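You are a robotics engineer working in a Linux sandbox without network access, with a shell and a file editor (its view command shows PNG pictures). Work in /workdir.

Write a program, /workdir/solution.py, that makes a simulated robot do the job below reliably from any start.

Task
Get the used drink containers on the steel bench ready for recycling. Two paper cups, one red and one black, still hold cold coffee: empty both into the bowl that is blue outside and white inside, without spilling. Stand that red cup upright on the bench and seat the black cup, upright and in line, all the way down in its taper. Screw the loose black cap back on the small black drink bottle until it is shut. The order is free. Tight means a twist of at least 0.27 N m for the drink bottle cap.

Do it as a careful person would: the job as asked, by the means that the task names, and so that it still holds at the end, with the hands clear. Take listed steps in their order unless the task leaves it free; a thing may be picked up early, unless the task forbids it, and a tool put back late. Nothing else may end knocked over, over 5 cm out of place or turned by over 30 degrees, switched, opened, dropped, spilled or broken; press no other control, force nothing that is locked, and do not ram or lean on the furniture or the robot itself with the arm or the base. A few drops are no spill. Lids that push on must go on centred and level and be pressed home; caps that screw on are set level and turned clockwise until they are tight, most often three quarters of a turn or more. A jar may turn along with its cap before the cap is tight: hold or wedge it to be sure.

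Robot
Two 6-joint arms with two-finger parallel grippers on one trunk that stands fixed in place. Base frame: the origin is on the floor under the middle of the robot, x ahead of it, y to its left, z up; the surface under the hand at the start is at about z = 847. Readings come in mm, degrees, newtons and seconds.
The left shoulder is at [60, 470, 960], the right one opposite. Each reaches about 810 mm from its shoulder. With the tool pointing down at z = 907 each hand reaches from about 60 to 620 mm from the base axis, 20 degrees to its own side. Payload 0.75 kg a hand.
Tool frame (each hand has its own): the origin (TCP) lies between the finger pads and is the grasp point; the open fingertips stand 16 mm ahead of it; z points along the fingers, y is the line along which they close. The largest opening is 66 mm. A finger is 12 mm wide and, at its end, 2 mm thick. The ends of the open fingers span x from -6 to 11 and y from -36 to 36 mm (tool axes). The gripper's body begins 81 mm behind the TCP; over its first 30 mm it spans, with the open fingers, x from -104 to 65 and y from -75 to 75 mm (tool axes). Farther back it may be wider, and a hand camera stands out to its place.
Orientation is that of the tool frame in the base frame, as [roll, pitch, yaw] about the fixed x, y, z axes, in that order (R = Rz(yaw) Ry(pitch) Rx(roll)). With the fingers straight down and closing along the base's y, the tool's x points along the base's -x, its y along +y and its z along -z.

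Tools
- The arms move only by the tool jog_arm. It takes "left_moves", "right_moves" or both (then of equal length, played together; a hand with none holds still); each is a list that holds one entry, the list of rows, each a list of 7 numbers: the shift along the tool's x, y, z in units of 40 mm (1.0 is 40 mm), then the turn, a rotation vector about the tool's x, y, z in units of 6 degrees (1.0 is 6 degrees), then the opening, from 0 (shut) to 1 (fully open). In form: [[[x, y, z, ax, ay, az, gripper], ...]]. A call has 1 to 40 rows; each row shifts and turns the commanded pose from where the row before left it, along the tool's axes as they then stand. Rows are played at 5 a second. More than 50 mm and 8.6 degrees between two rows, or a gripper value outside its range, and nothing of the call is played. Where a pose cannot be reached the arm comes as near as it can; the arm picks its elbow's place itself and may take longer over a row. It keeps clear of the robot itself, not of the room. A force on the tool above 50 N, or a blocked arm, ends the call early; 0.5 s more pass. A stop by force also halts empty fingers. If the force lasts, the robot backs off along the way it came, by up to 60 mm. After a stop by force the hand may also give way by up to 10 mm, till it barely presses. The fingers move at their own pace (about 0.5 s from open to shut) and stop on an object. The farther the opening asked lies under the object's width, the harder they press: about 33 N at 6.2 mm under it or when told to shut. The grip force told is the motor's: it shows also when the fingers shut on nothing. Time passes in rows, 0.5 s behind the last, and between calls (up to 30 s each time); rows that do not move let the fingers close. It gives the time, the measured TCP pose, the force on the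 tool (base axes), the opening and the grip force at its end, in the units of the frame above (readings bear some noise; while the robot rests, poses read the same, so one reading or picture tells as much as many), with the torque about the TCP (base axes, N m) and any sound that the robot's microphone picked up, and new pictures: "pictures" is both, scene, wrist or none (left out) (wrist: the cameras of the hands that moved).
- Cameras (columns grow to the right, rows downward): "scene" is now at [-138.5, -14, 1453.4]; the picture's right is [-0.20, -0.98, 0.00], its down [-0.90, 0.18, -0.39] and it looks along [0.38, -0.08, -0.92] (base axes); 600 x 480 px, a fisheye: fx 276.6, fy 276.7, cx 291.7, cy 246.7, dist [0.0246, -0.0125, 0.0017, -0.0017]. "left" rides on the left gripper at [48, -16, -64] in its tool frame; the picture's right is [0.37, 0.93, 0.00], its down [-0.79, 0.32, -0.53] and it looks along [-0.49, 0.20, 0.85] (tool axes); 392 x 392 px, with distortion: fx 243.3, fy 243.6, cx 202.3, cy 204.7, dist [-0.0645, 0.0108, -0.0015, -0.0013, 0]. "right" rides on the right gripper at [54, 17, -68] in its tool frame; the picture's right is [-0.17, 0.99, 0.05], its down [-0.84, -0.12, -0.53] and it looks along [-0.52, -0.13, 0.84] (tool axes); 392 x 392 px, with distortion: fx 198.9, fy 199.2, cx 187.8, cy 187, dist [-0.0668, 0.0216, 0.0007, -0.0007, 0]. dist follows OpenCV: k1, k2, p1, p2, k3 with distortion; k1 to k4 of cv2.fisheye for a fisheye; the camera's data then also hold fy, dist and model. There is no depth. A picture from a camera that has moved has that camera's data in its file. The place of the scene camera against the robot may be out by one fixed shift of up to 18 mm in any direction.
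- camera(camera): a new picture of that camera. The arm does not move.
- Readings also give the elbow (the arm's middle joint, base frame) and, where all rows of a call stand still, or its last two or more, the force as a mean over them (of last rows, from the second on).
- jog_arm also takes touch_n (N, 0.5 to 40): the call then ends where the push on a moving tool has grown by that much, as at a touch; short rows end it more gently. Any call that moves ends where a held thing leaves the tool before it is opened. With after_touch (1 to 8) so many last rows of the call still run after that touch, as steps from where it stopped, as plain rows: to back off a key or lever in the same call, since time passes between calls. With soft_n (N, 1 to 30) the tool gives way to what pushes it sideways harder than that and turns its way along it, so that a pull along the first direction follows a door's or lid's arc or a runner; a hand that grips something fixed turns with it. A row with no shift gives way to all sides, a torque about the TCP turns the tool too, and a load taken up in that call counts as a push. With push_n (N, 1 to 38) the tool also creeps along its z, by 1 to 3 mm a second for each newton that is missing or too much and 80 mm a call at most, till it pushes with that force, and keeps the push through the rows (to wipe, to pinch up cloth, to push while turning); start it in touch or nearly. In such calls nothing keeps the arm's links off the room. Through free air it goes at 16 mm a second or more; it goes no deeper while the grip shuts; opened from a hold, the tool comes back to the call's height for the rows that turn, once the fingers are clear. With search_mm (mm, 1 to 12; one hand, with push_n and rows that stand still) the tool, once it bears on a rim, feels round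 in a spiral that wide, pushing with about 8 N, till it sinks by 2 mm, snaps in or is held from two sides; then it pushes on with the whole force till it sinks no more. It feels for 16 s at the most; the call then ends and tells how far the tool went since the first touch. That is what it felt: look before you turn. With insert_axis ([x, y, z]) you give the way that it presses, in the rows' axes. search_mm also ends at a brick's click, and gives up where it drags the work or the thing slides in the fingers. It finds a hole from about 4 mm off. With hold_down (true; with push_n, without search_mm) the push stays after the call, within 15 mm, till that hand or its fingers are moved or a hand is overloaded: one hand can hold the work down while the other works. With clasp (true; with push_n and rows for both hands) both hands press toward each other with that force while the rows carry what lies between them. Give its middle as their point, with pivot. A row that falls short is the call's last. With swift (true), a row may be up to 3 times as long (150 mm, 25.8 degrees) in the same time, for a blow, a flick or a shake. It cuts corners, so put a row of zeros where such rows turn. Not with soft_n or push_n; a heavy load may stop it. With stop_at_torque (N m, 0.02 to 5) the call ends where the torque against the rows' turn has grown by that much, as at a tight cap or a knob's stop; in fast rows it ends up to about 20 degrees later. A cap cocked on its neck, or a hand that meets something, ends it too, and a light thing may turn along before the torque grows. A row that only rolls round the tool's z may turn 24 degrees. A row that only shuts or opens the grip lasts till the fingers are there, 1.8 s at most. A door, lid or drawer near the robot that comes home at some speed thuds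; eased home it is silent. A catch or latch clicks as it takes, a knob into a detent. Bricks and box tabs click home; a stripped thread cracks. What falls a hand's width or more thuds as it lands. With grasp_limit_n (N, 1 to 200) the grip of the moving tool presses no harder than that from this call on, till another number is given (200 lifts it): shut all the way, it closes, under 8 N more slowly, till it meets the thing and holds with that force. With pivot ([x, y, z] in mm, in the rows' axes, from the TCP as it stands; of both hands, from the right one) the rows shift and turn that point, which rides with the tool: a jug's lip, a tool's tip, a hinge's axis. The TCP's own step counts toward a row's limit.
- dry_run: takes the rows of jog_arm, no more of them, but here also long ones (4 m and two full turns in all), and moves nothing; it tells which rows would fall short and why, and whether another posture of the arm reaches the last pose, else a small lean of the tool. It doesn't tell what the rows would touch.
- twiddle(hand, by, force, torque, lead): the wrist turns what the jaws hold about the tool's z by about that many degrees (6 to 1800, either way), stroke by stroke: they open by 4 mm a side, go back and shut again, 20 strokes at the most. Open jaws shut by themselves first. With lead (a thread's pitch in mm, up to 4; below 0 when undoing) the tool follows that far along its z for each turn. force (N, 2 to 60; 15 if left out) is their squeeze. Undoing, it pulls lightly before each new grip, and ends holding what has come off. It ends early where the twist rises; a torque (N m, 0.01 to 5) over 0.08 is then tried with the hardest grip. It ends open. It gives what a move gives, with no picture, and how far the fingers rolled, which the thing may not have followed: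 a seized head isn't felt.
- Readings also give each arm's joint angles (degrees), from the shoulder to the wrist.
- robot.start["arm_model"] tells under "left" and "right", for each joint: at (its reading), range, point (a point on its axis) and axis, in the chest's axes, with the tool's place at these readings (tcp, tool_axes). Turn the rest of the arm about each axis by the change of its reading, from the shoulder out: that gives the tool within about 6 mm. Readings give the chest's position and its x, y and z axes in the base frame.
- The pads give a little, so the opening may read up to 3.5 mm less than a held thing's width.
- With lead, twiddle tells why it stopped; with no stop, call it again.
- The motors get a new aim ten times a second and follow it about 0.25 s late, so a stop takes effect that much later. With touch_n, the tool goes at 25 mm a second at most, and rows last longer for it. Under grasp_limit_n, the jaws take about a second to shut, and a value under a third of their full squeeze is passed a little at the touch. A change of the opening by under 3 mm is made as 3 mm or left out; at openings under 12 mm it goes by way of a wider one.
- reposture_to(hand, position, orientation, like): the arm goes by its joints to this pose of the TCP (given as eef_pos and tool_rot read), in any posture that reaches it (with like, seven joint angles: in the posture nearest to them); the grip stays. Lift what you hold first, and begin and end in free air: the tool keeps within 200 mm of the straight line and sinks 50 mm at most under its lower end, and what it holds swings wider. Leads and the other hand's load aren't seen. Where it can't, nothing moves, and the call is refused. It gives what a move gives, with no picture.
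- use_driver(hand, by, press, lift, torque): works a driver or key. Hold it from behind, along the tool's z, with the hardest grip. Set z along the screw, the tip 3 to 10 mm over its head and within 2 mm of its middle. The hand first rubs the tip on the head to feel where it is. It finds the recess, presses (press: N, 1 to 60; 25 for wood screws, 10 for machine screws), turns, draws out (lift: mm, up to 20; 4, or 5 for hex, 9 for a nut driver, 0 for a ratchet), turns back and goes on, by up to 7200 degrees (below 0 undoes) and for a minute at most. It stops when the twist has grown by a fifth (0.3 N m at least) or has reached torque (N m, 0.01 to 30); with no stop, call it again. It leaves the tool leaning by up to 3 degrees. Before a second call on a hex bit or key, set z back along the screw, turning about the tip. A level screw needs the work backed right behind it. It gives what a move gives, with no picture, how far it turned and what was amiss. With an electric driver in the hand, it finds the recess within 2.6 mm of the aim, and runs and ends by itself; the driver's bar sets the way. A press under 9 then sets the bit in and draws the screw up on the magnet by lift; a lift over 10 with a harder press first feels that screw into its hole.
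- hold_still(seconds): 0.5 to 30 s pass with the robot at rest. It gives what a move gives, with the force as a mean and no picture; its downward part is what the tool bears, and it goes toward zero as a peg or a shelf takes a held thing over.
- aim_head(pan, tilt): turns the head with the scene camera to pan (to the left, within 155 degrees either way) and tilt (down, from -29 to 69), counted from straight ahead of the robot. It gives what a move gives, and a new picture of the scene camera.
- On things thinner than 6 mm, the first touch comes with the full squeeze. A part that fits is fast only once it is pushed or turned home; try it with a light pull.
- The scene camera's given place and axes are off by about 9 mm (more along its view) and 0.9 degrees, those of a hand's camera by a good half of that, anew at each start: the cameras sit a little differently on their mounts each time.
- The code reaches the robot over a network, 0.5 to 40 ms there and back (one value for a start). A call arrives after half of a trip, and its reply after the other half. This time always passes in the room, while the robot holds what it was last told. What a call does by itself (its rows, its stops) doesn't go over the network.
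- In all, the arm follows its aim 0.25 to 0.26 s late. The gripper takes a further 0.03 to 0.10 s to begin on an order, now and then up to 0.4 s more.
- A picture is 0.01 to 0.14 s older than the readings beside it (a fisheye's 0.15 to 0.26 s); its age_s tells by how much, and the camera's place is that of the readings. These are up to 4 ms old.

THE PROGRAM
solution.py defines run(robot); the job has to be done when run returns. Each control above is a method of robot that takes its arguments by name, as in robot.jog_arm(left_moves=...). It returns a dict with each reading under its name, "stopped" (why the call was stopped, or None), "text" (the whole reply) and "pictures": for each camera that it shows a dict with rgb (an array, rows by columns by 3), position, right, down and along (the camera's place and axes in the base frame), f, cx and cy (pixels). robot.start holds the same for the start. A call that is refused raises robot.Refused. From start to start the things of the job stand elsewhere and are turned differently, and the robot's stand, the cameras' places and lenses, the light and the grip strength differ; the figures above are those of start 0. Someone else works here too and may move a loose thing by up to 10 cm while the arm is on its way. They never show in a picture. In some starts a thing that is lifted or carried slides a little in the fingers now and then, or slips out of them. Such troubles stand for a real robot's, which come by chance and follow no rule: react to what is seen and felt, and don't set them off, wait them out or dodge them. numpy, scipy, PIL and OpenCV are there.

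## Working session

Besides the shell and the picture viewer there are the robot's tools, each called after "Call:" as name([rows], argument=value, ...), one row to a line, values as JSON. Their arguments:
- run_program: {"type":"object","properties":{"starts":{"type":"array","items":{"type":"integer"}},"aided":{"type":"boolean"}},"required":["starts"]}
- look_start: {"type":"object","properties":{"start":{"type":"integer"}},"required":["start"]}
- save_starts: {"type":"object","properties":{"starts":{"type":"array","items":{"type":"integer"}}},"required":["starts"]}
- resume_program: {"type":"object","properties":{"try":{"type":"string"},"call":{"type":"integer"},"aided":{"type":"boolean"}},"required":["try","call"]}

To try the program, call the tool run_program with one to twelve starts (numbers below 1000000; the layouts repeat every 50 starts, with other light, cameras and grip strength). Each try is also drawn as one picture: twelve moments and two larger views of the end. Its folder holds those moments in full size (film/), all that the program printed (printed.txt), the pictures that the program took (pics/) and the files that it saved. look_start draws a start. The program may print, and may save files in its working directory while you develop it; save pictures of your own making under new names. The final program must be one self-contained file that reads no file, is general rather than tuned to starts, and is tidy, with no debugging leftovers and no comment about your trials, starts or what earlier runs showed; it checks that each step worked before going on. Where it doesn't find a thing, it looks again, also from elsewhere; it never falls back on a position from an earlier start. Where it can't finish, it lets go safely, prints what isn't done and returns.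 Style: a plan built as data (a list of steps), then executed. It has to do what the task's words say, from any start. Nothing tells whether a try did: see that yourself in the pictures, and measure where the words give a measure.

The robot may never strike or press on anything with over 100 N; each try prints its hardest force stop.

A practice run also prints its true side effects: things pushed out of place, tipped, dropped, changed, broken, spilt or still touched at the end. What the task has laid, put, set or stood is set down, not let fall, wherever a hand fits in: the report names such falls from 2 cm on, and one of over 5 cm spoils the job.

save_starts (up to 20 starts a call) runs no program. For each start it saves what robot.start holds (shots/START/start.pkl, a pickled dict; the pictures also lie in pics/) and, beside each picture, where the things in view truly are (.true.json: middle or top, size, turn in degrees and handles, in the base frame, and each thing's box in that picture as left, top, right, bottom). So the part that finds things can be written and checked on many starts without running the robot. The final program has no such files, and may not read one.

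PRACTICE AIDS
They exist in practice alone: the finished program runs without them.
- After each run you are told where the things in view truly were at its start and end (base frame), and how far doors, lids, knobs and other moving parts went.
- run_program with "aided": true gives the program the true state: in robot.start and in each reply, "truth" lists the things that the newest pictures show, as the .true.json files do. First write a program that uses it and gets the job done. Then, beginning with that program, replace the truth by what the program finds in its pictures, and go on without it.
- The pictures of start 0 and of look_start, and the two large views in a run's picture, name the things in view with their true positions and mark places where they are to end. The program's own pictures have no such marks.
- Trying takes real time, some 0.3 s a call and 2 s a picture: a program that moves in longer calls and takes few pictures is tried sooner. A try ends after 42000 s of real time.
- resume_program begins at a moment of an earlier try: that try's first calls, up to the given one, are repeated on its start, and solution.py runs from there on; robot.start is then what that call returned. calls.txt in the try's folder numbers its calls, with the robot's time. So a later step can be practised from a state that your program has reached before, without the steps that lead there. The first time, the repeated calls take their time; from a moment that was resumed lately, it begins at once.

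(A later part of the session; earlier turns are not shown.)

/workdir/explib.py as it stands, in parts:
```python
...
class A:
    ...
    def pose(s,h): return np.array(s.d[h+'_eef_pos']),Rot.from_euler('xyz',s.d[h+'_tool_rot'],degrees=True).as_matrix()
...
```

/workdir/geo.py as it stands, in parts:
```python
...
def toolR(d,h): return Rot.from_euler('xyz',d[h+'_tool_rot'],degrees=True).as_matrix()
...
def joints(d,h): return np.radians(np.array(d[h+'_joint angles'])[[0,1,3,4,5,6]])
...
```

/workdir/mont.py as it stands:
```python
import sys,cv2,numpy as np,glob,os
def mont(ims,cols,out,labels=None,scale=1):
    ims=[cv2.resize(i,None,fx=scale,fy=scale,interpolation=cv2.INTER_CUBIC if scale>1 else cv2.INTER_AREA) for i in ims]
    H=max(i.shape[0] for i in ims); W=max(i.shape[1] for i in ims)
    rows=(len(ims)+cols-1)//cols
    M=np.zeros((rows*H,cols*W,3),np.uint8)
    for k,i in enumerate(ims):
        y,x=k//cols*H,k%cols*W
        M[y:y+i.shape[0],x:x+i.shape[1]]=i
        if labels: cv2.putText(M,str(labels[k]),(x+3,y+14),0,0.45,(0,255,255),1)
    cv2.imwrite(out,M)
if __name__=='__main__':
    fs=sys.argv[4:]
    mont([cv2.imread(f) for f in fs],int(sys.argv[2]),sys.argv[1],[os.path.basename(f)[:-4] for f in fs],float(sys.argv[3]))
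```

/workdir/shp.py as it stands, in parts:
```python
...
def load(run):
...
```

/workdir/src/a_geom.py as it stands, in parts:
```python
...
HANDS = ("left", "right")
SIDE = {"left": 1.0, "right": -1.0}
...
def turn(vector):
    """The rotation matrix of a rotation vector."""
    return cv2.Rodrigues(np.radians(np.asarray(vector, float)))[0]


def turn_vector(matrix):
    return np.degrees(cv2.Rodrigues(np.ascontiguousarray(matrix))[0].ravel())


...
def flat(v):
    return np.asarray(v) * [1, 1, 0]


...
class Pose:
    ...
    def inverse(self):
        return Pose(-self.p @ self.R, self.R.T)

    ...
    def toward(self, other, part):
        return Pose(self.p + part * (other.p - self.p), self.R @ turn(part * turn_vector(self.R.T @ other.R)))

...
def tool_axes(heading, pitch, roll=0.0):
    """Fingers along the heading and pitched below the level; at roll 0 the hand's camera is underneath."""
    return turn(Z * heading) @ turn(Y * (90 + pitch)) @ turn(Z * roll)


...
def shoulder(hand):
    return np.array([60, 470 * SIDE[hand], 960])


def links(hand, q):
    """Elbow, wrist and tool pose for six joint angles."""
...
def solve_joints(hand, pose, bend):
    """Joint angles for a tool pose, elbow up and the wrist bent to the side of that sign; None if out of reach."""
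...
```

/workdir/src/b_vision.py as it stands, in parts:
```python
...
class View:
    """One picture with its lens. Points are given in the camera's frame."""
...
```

View /workdir/tmp/sv.png

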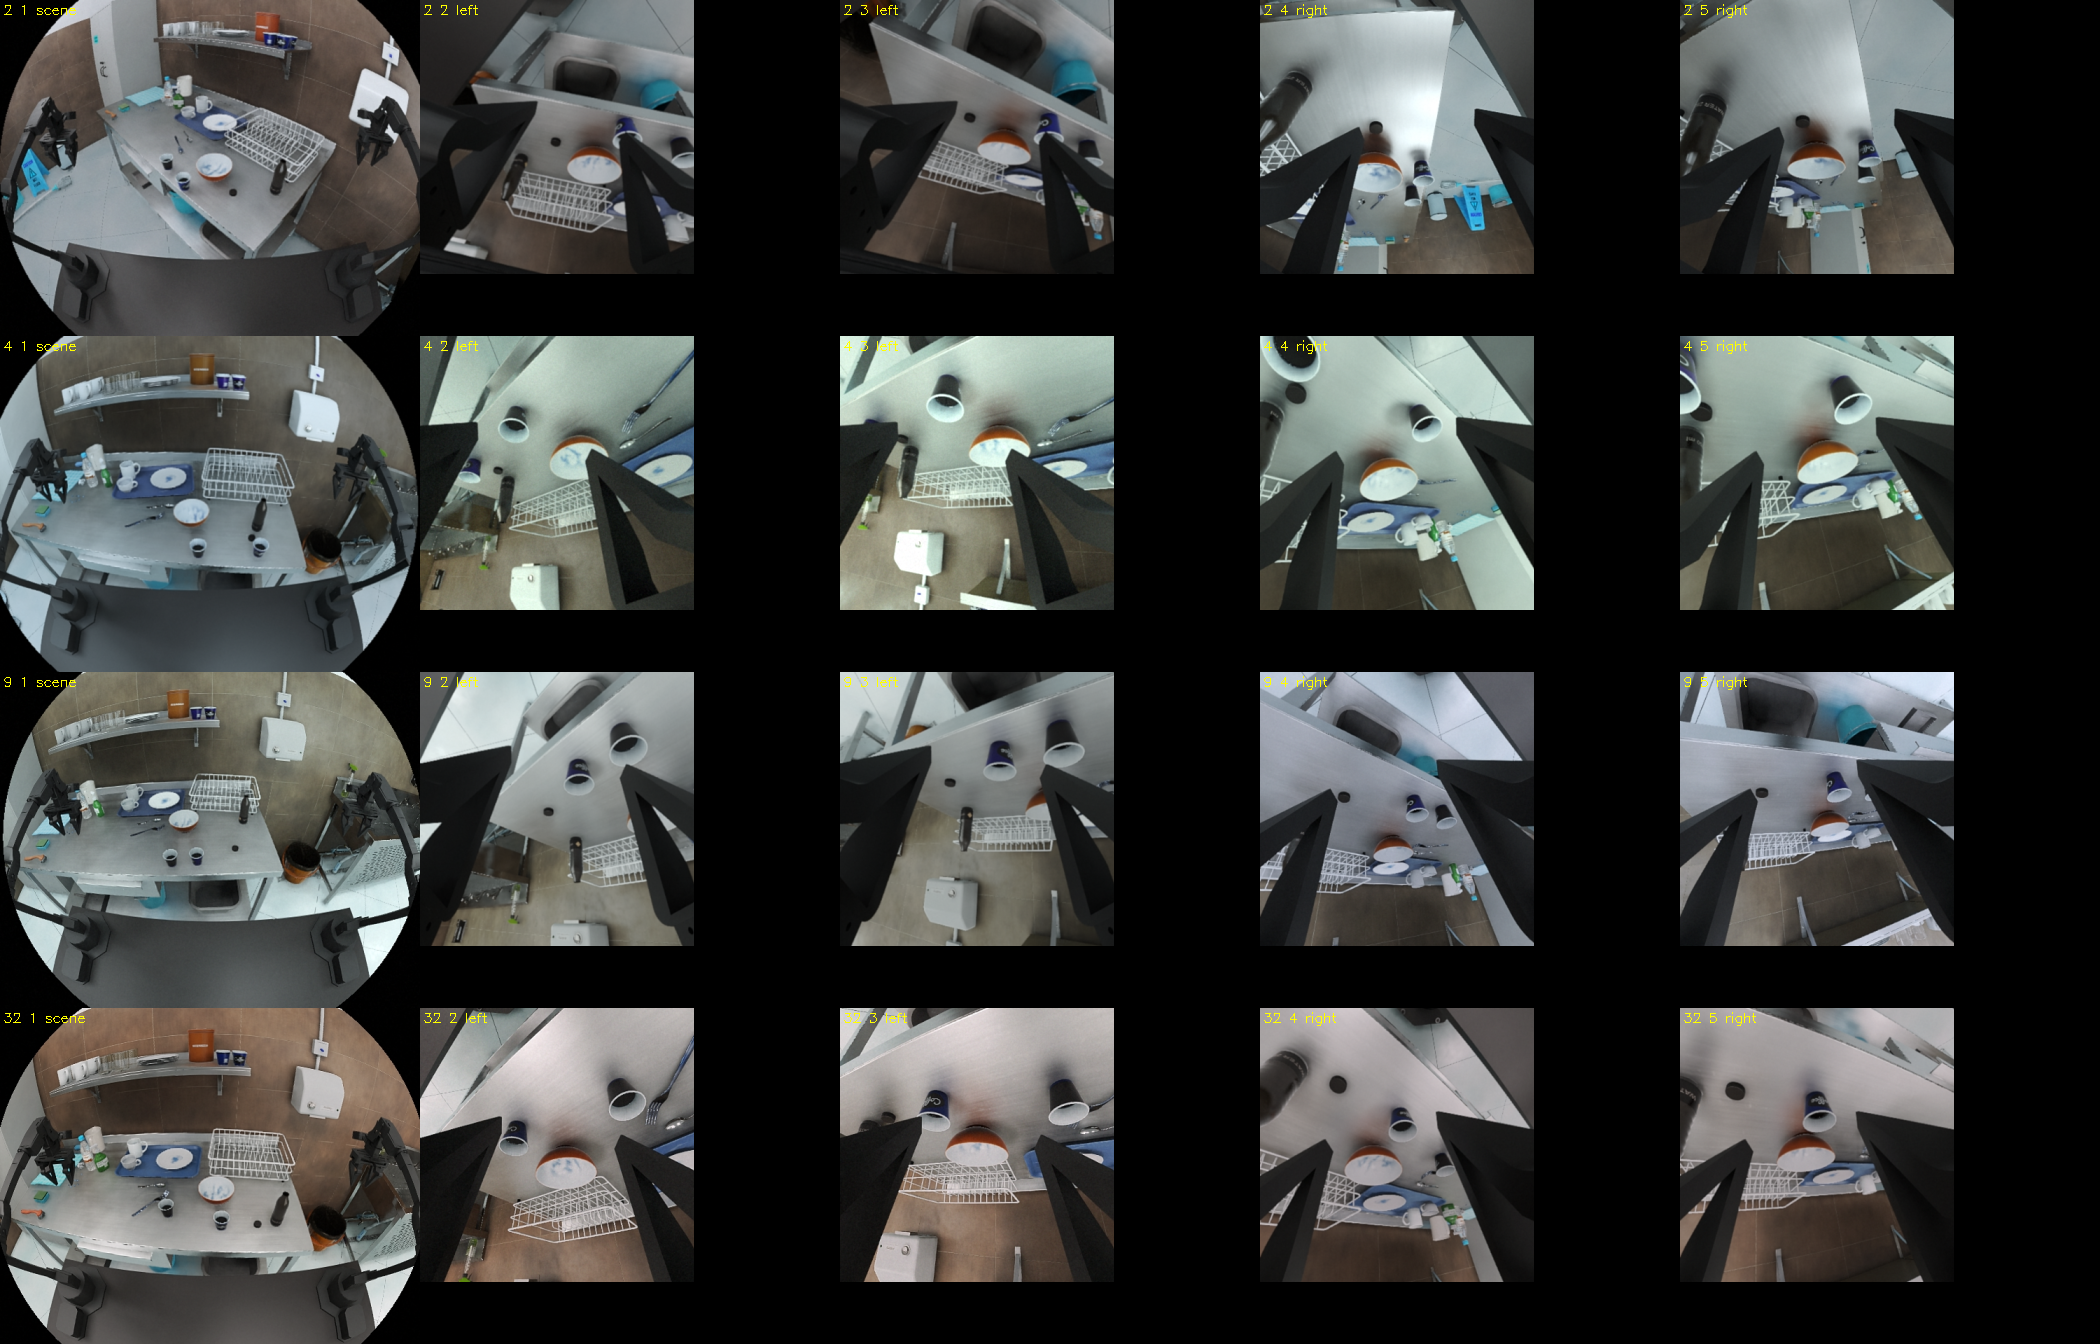

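```bash
cd /workdir && sed -i 's/^def mont(ims,cols,out,labels=None,scale=1):/def mont(ims,cols,out,labels=None,scale=1,rgb=False):\n    if rgb: ims=[np.ascontiguousarray(i[:,:,::-1]) for i in ims]/' mont.py && cat > exp_tail.py <<'E'
import pickle
def run(robot):
    LOG=[]
    def rd(d,h): return Pose(np.array(d[h+'_eef_pos']),turn(Z*d[h+'_tool_rot'][2])@turn(Y*d[h+'_tool_rot'][1])@turn(X*d[h+'_tool_rot'][0]))
    from scipy.spatial.transform import Rotation
    def polar(h,az,r,z,pitch,roll=0,daz=0):
        az*=-SIDE[h]; return Pose(flat(shoulder(h))+turn(Z*az)@X*r+Z*z,tool_axes(az-daz*SIDE[h],pitch,roll))
    def rep(h,pose,bend=1):
        q=solve_joints(h,pose,bend)
        return q,robot.reposture_to(hand=h,position=pose.p.tolist(),orientation=Rotation.from_matrix(pose.R).as_euler('xyz',degrees=True).tolist(),like=np.insert(q,2,0).tolist())
    try:
        for h in HANDS: rep(h,polar(h,0,240,1157,90))
        for h in HANDS:
            for k,a in enumerate(((40,330,1090,90),(40,450,1080,40,0,-30),(40,650,1090,25,0,-20))):
                cmd=polar(h,*a); q0,d=rep(h,cmd)
                for u in (3,2.7,2.4,2.1,1.8,1.5,1,0,-1,-.7,-.4,-.1,.2,.5,1,2):
                    q=q0+u*np.array([1,-1,-1,1,1,1]); new=links(h,q)[2]; s=cmd.inverse()@cmd.toward(new,.5); s2=cmd.toward(new,.5).inverse()@new
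                    rows=[[*map(float,np.r_[t.p/40,turn_vector(t.R)/6]),1] for t in (s,s2)]
                    d=robot.jog_arm(**{h+'_moves':[rows]}); cmd=new
                    LOG.append((h,k,u,q,solve_joints(h,rd(d,h),1),d[h+'_contact_force'],d[h+'_moment'],d['clock']))
            rep(h,polar(h,0,240,1157,90))
    finally: pickle.dump(LOG,open('log.pkl','wb'))
E
cat src/a_geom.py exp_tail.py > solution.py
```

```text
(no output)
```

Call:
run_program(starts=[0,1,3], aided=true)

```text
start 0: the program ran to its end; ended at 108 s after 106 calls; force stops 0; side effects: none; picture: runs/006_start0/film.png
truly, at the start (base frame, mm): used paper cup middle [308.0, -20.0, 877.0], turned 144.0 degrees; used bowl middle [492.0, 151.0, 881.0], turned 179.0 degrees; steel bench top top [619.0, 475.0, 847.0], turned -89.0 degrees; used paper cup middle [339.0, 201.0, 877.0], turned -5.0 degrees; empty drink bottle middle [569.0, -38.0, 928.0], turned -125.0 degrees; drink bottle cap middle [399.0, -126.0, 853.0], turned -89.0 degrees; used fork middle [538.0, 405.0, 858.0], turned -83.0 degrees
truly, at the end (base frame, mm): used paper cup middle [308.0, -20.0, 877.0], turned 144.0 degrees; used bowl middle [492.0, 151.0, 881.0], turned 179.0 degrees; steel bench top top [619.0, 475.0, 847.0], turned -89.0 degrees; used paper cup middle [339.0, 201.0, 877.0], turned -5.0 degrees; empty drink bottle middle [569.0, -38.0, 928.0], turned -125.0 degrees; used fork middle [538.0, 405.0, 858.0], turned -83.0 degrees; used teaspoon middle [607.0, 361.0, 854.0], turned -84.0 degrees
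truly, parts that move: steel bench drawer slides from 0 (shut) to 605 (open) mm: 0 at the start, 0 to 0 on the way, 0 at the end

start 1: the program crashed; ended at 106 s after 106 calls; force stops 0; side effects: none; picture: runs/006_start1/film.png
truly, at the start (base frame, mm): used paper cup middle [411.0, -175.0, 876.0], turned -163.0 degrees; used bowl middle [578.0, -50.0, 881.0], turned -165.0 degrees; steel bench top top [612.0, 367.0, 847.0], turned -84.0 degrees; used paper cup middle [319.0, 200.0, 876.0], turned 97.0 degrees; empty drink bottle middle [544.0, -228.0, 928.0], turned -96.0 degrees; drink bottle cap middle [422.0, -254.0, 853.0], turned -54.0 degrees; pump bottle of dish soap pump middle [671.0, 601.0, 1006.0], slid to -0.0 (shut 0.0, open 13.0); used fork middle [490.0, 279.0, 858.0], turned -53.0 degrees; lid middle [668.0, 695.0, 1057.0], turned -84.0 degrees
truly, at the end (base frame, mm): used paper cup middle [411.0, -175.0, 876.0], turned -163.0 degrees; used bowl middle [578.0, -50.0, 881.0], turned -165.0 degrees; steel bench top top [612.0, 367.0, 847.0], turned -84.0 degrees; used paper cup middle [319.0, 200.0, 876.0], turned 97.0 degrees; empty drink bottle middle [544.0, -228.0, 928.0], turned -96.0 degrees; drink bottle cap middle [422.0, -254.0, 853.0], turned -54.0 degrees; dish rack middle [827.0, -170.0, 906.0], turned -96.0 degrees; used fork middle [490.0, 279.0, 858.0], turned -53.0 degrees; used teaspoon middle [615.0, 289.0, 854.0], turned -72.0 degrees; clean paper cup middle [804.0, -47.0, 1386.0], turned 36.0 degrees; clean paper cup middle [811.0, -115.0, 1386.0], turned -4.0 degrees; pump bottle of dish soap pump middle [671.0, 601.0, 1006.0], slid to -0.0 (shut 0.0, open 13.0); lid middle [668.0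, 695.0, 1057.0], turned -84.0 degrees; clean paper cup middle [874.0, -40.0, 1386.0], turned -44.0 degrees
truly, parts that move: pump bottle of dish soap pump slides from 0 (shut) to 13 (open) mm: -0 at the start, -0 to -0 on the way, -0 at the end; steel bench drawer slides from 0 (shut) to 605 (open) mm: 0 at the start, 0 to 0 on the way, 0 at the end
Traceback (most recent call last):
  File "solution.py", line 232, in run
    rep(h,polar(h,0,240,1157,90))
    ~~~^^^^^^^^^^^^^^^^^^^^^^^^^^
  File "solution.py", line 221, in rep
    return q,robot.reposture_to(hand=h,position=pose.p.tolist(),orientation=Rotation.from_matrix(pose.R).as_euler('xyz',degrees=True).tolist(),like=np.insert(q,2,0).tolist())
             ~~~~~~~~~~~~~~~~~~^^^^^^^^^^^^^^^^^^^^^^^^^^^^^^^^^^^^^^^^^^^^^^^^^^^^^^^^^^^^^^^^^^^^^^^^^^^^^^^^^^^^^^^^^^^^^^^^^^^^^^^^^^^^^^^^^^^^^^^^^^^^^^^^^^^^^^^^^^^^^^^
Refused: it found no way there; nothing moved

start 3: the program ran to its end; ended at 104 s after 106 calls; force stops 0; side effects: none; picture: runs/006_start3/film.png
truly, at the start (base frame, mm): used paper cup middle [364.0, -37.0, 888.0], turned 166.0 degrees; used bowl middle [501.0, 147.0, 893.0], turned -172.0 degrees; steel bench top top [598.0, 476.0, 859.0], turned -87.0 degrees; used paper cup middle [309.0, 114.0, 888.0], turned -91.0 degrees; empty drink bottle middle [435.0, -44.0, 940.0], turned 174.0 degrees; drink bottle cap middle [377.0, -128.0, 865.0], turned -78.0 degrees; used fork middle [448.0, 394.0, 870.0], turned -68.0 degrees
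truly, at the end (base frame, mm): used paper cup middle [364.0, -37.0, 888.0], turned 166.0 degrees; used bowl middle [501.0, 147.0, 893.0], turned -172.0 degrees; steel bench top top [598.0, 476.0, 859.0], turned -87.0 degrees; used paper cup middle [309.0, 114.0, 888.0], turned -91.0 degrees; empty drink bottle middle [435.0, -44.0, 940.0], turned 174.0 degrees; used fork middle [448.0, 394.0, 870.0], turned -68.0 degrees; used teaspoon middle [549.0, 413.0, 866.0], turned -85.0 degrees
truly, parts that move: steel bench drawer slides from 0 (shut) to 605 (open) mm: 0 at the start, 0 to 0 on the way, 0 at the end
```

```bash
cd /workdir && python3 - <<'E'
import pickle,numpy as np
np.set_printoptions(precision=2,suppress=True,linewidth=200,floatmode='fixed')
for s in (0,1,3):
    L=pickle.load(open(f'runs/006_start{s}/log.pkl','rb'))
    for i in range(0,len(L),16):
        B=L[i:i+16]; a=B[8][3]-B[8][4]; b=B[15][3]-B[15][4]
        print(s,B[0][0][0],B[0][1],'centre',(a+b)/2,'w',abs(a-b)/2)
L=pickle.load(open(f'runs/006_start0/log.pkl','rb'))
for e in L[16:32]: print(e[2],(e[4]-L[23][3])*[1,-1,-1,1,1,1],e[5],e[6])
E
```

```text
0 l 0 centre [-0.01 -0.82 -0.28  0.05 -0.22 -0.04] w [0.11 0.87 0.42 0.13 0.16 0.02]
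0 l 1 centre [ 0.19 -0.90 -0.42 -0.28 -0.03  0.15] w [0.17 0.79 0.58 0.17 0.22 0.18]
0 l 2 centre [ 0.03 -1.39 -0.53 -0.37 -0.11  0.23] w [0.15 1.23 0.49 0.43 0.19 0.14]
0 r 0 centre [ 0.00 -0.84 -0.26 -0.05 -0.16 -0.13] w [0.10 0.78 0.46 0.33 0.17 0.22]
0 r 1 centre [-0.03 -0.83 -0.53 -0.28 -0.08  0.08] w [0.11 0.81 0.34 0.09 0.14 0.35]
0 r 2 centre [-0.02 -1.32 -0.87  0.02  0.19 -0.15] w [0.13 1.00 0.64 0.12 0.12 0.15]
1 l 0 centre [ 0.06 -1.11 -0.35  0.10 -0.05 -0.11] w [0.17 0.96 0.23 0.18 0.16 0.14]
1 l 1 centre [-0.03 -0.93 -0.39 -0.40 -0.29  0.05] w [0.06 1.01 0.41 0.15 0.12 0.05]
1 l 2 centre [ 0.01 -1.59 -0.63  0.09  0.23 -0.38] w [0.12 1.36 0.18 0.11 0.20 0.31]
1 r 0 centre [ 0.07 -0.96 -0.25  0.04 -0.11  0.03] w [0.29 1.07 0.10 0.03 0.16 0.39]
1 r 1 centre [-0.07 -1.08 -0.24 -0.06 -0.26 -0.06] w [0.15 0.85 0.58 0.17 0.20 0.12]
1 r 2 centre [-0.05 -1.58 -0.36 -0.06 -0.14 -0.12] w [0.07 1.09 0.60 0.09 0.06 0.11]
3 l 0 centre [-0.32 -0.67 -0.65  0.10  0.15 -0.29] w [0.02 0.67 0.74 0.38 0.24 0.03]
3 l 1 centre [-0.02 -0.93 -0.40 -0.29 -0.12 -0.05] w [0.16 0.95 0.45 0.18 0.15 0.22]
3 l 2 centre [ 0.04 -1.35 -0.82 -0.14  0.22 -0.03] w [0.15 1.22 0.52 0.13 0.38 0.20]
3 r 0 centre [-0.07 -0.97 -0.35 -0.16  0.01 -0.11] w [0.30 0.86 0.38 0.23 0.12 0.11]
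3 r 1 centre [ 0.14 -1.06 -0.20 -0.43 -0.14  0.48] w [0.12 0.84 0.46 0.15 0.10 0.30]
3 r 2 centre [-0.04 -1.45 -0.40 -0.46 -0.22  0.27] w [0.26 1.15 0.58 0.17 0.35 0.09]
3 [2.87 1.07 2.40 2.93 3.15 2.78] [0.9, 0.0, -8.2] [-0.11, -0.19, -0.18]
2.7 [2.86 1.24 2.34 2.93 3.04 2.84] [1.7, -2.2, -2.3] [0.01, 0.14, 0.05]
2.4 [2.56 1.18 2.42 2.93 2.72 2.28] [2.9, -7.0, 2.6] [0.02, 0.22, 0.2]
2.1 [2.44 1.24 1.96 1.98 2.39 2.48] [3.7, -8.7, 5.4] [0.2, 0.26, 0.27]
1.8 [2.03 1.18 2.01 2.18 2.39 1.92] [-0.7, -2.1, 2.8] [0.08, -0.01, 0.07]
1.5 [1.57 1.20 1.74 2.25 1.82 1.11] [1.3, -4.6, 5.7] [0.15, 0.2, 0.25]
1 [0.99 1.03 1.02 1.75 1.13 0.68] [-0.8, -2.8, 6.9] [0.17, 0.27, 0.33]
0 [-0.16 -0.02  0.11  0.69 -0.01 -0.22] [0.7, -2.8, 6.9] [0.15, 0.25, 0.34]
-1 [-1.02 -1.11 -0.84 -0.55 -0.75 -0.97] [-0.1, -2.5, 7.5] [0.14, 0.23, 0.31]
-0.7 [-1.05 -1.09 -0.91 -0.43 -0.81 -1.18] [2.6, -0.6, 2.2] [-0.08, -0.12, -0.23]
-0.4 [-0.76 -1.06 -1.04 -0.01 -0.66 -1.04] [-0.2, 2.2, -3.1] [-0.16, -0.15, -0.26]
-0.1 [-0.44 -1.10 -0.91  0.39 -0.34 -0.57] [0.7, 0.9, -4.4] [-0.09, 0.06, -0.05]
0.2 [ 0.04 -1.10 -0.69  0.33  0.14 -0.32] [-0.3, 4.2, -8.1] [-0.13, -0.21, -0.28]
0.5 [ 0.54 -1.12 -0.24  0.30  0.76  0.60] [0.3, 3.8, -8.0] [-0.28, -0.08, -0.27]
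1 [ 0.93 -0.81 -0.07  0.63  0.80  1.11] [1.4, 1.4, -8.3] [-0.15, -0.23, -0.31]
2 [1.64 0.31 0.99 2.11 1.81 1.66] [1.7, 2.2, -8.5] [-0.16, -0.23, -0.29]
```

```bash
cd /workdir && python3 - <<'E'
exec(open('src/a_geom.py').read()+open('src/b_vision.py').read())
import pickle,geo
np.set_printoptions(precision=2,suppress=True,linewidth=200,floatmode='fixed')
L=pickle.load(open('runs/004_start0/log.pkl','rb'))
for h in HANDS:
    A=[];B=[];C=[]
    for d in L:
        rd=Pose(np.array(d[h+'_eef_pos']),geo.toolR(d,h)); fk=links(h,np.degrees(geo.joints(d,h)))[2]
        e=fk.inverse()@rd; A.append(np.r_[e.p,turn_vector(e.R)])
        if h in d.get('pictures',{}):
            t=View(h,d['pictures'][h]).told
            for M,b in ((B,rd),(C,fk)):
                e=b.inverse()@t; M.append(np.r_[e.p,turn_vector(e.R)])
    print(h,'pose-fk',np.std(A,0),'cam-pose',np.std(B,0),'cam-fk',np.std(C,0))
E
head -c 1500 runs/006_start0/calls.txt; ls runs/006_start0
```

```text
left pose-fk [0.14 0.19 0.18 0.03 0.06 0.04] cam-pose [0.16 0.12 0.14 0.04 0.05 0.03] cam-fk [0.22 0.27 0.26 0.04 0.05 0.05]
right pose-fk [0.29 0.30 0.28 0.05 0.06 0.03] cam-pose [0.16 0.14 0.12 0.04 0.05 0.03] cam-fk [0.18 0.21 0.25 0.06 0.04 0.04]
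1 1.9 s reposture_to
2 3.8 s reposture_to
3 5.3 s reposture_to
4 6.2 s jog_arm
5 7.1 s jog_arm
6 8.1 s jog_arm
7 9.0 s jog_arm
8 9.9 s jog_arm
9 10.9 s jog_arm
10 11.8 s jog_arm
11 12.7 s jog_arm
12 13.7 s jog_arm
13 14.6 s jog_arm
14 15.5 s jog_arm
15 16.5 s jog_arm
16 17.4 s jog_arm
17 18.3 s jog_arm
18 19.3 s jog_arm
19 20.2 s jog_arm
20 21.9 s reposture_to
21 22.8 s jog_arm
22 23.8 s jog_arm
23 24.7 s jog_arm
24 25.6 s jog_arm
25 26.6 s jog_arm
26 27.5 s jog_arm
27 28.4 s jog_arm
28 29.4 s jog_arm
29 30.3 s jog_arm
30 31.2 s jog_arm
31 32.1 s jog_arm
32 33.1 s jog_arm
33 34.0 s jog_arm
34 35.0 s jog_arm
35 35.9 s jog_arm
36 36.8 s jog_arm
37 38.2 s reposture_to
38 39.1 s jog_arm
39 40.1 s jog_arm
40 41.0 s jog_arm
41 42.0 s jog_arm
42 42.9 s jog_arm
43 43.8 s jog_arm
44 44.8 s jog_arm
45 45.7 s jog_arm
46 46.6 s jog_arm
47 47.5 s jog_arm
48 48.5 s jog_arm
49 49.4 s jog_arm
50 50.3 s jog_arm
51 51.3 s jog_arm
52 52.2 s jog_arm
53 53.1 s jog_arm
54 55.3 s reposture_to
55 56.8 s reposture_to
56 57.8 s jog_arm
57 58.7 s jog_arm
58 59.6 s jog_arm
59 60.5 s jog_arm
60 61.5 s jog_arm
61 62.4 s jog_arm
62 63.4 s jog_arm
63 64.3 s jog_arm
64 65.2 s jog_arm
65 66.2 s jog_arm
66 67.1 s jog_arm
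67 68.0 s jog_arm
68 69.0 s jog_arm
69 69.9 s jog_arm
70 70.8 s jog_arm
71 71.8 s jog_arm
72 73.4 s reposture_to
73 74.4 s jog_arm
74 75.3 s jog_arm
75 76.2 s jog_arm
76 77.2 s jog_arm
77 78.1 s jog_arm
78 79.0 s jog_arm
79 80.1 s jog_arm
80 81.0 s jog_arm
81 81.9 s jog_arm
82 82.9 s jog_arm
8calls.txt
film
film.png
log.pkl
pics
printed.txt
solution.py
```

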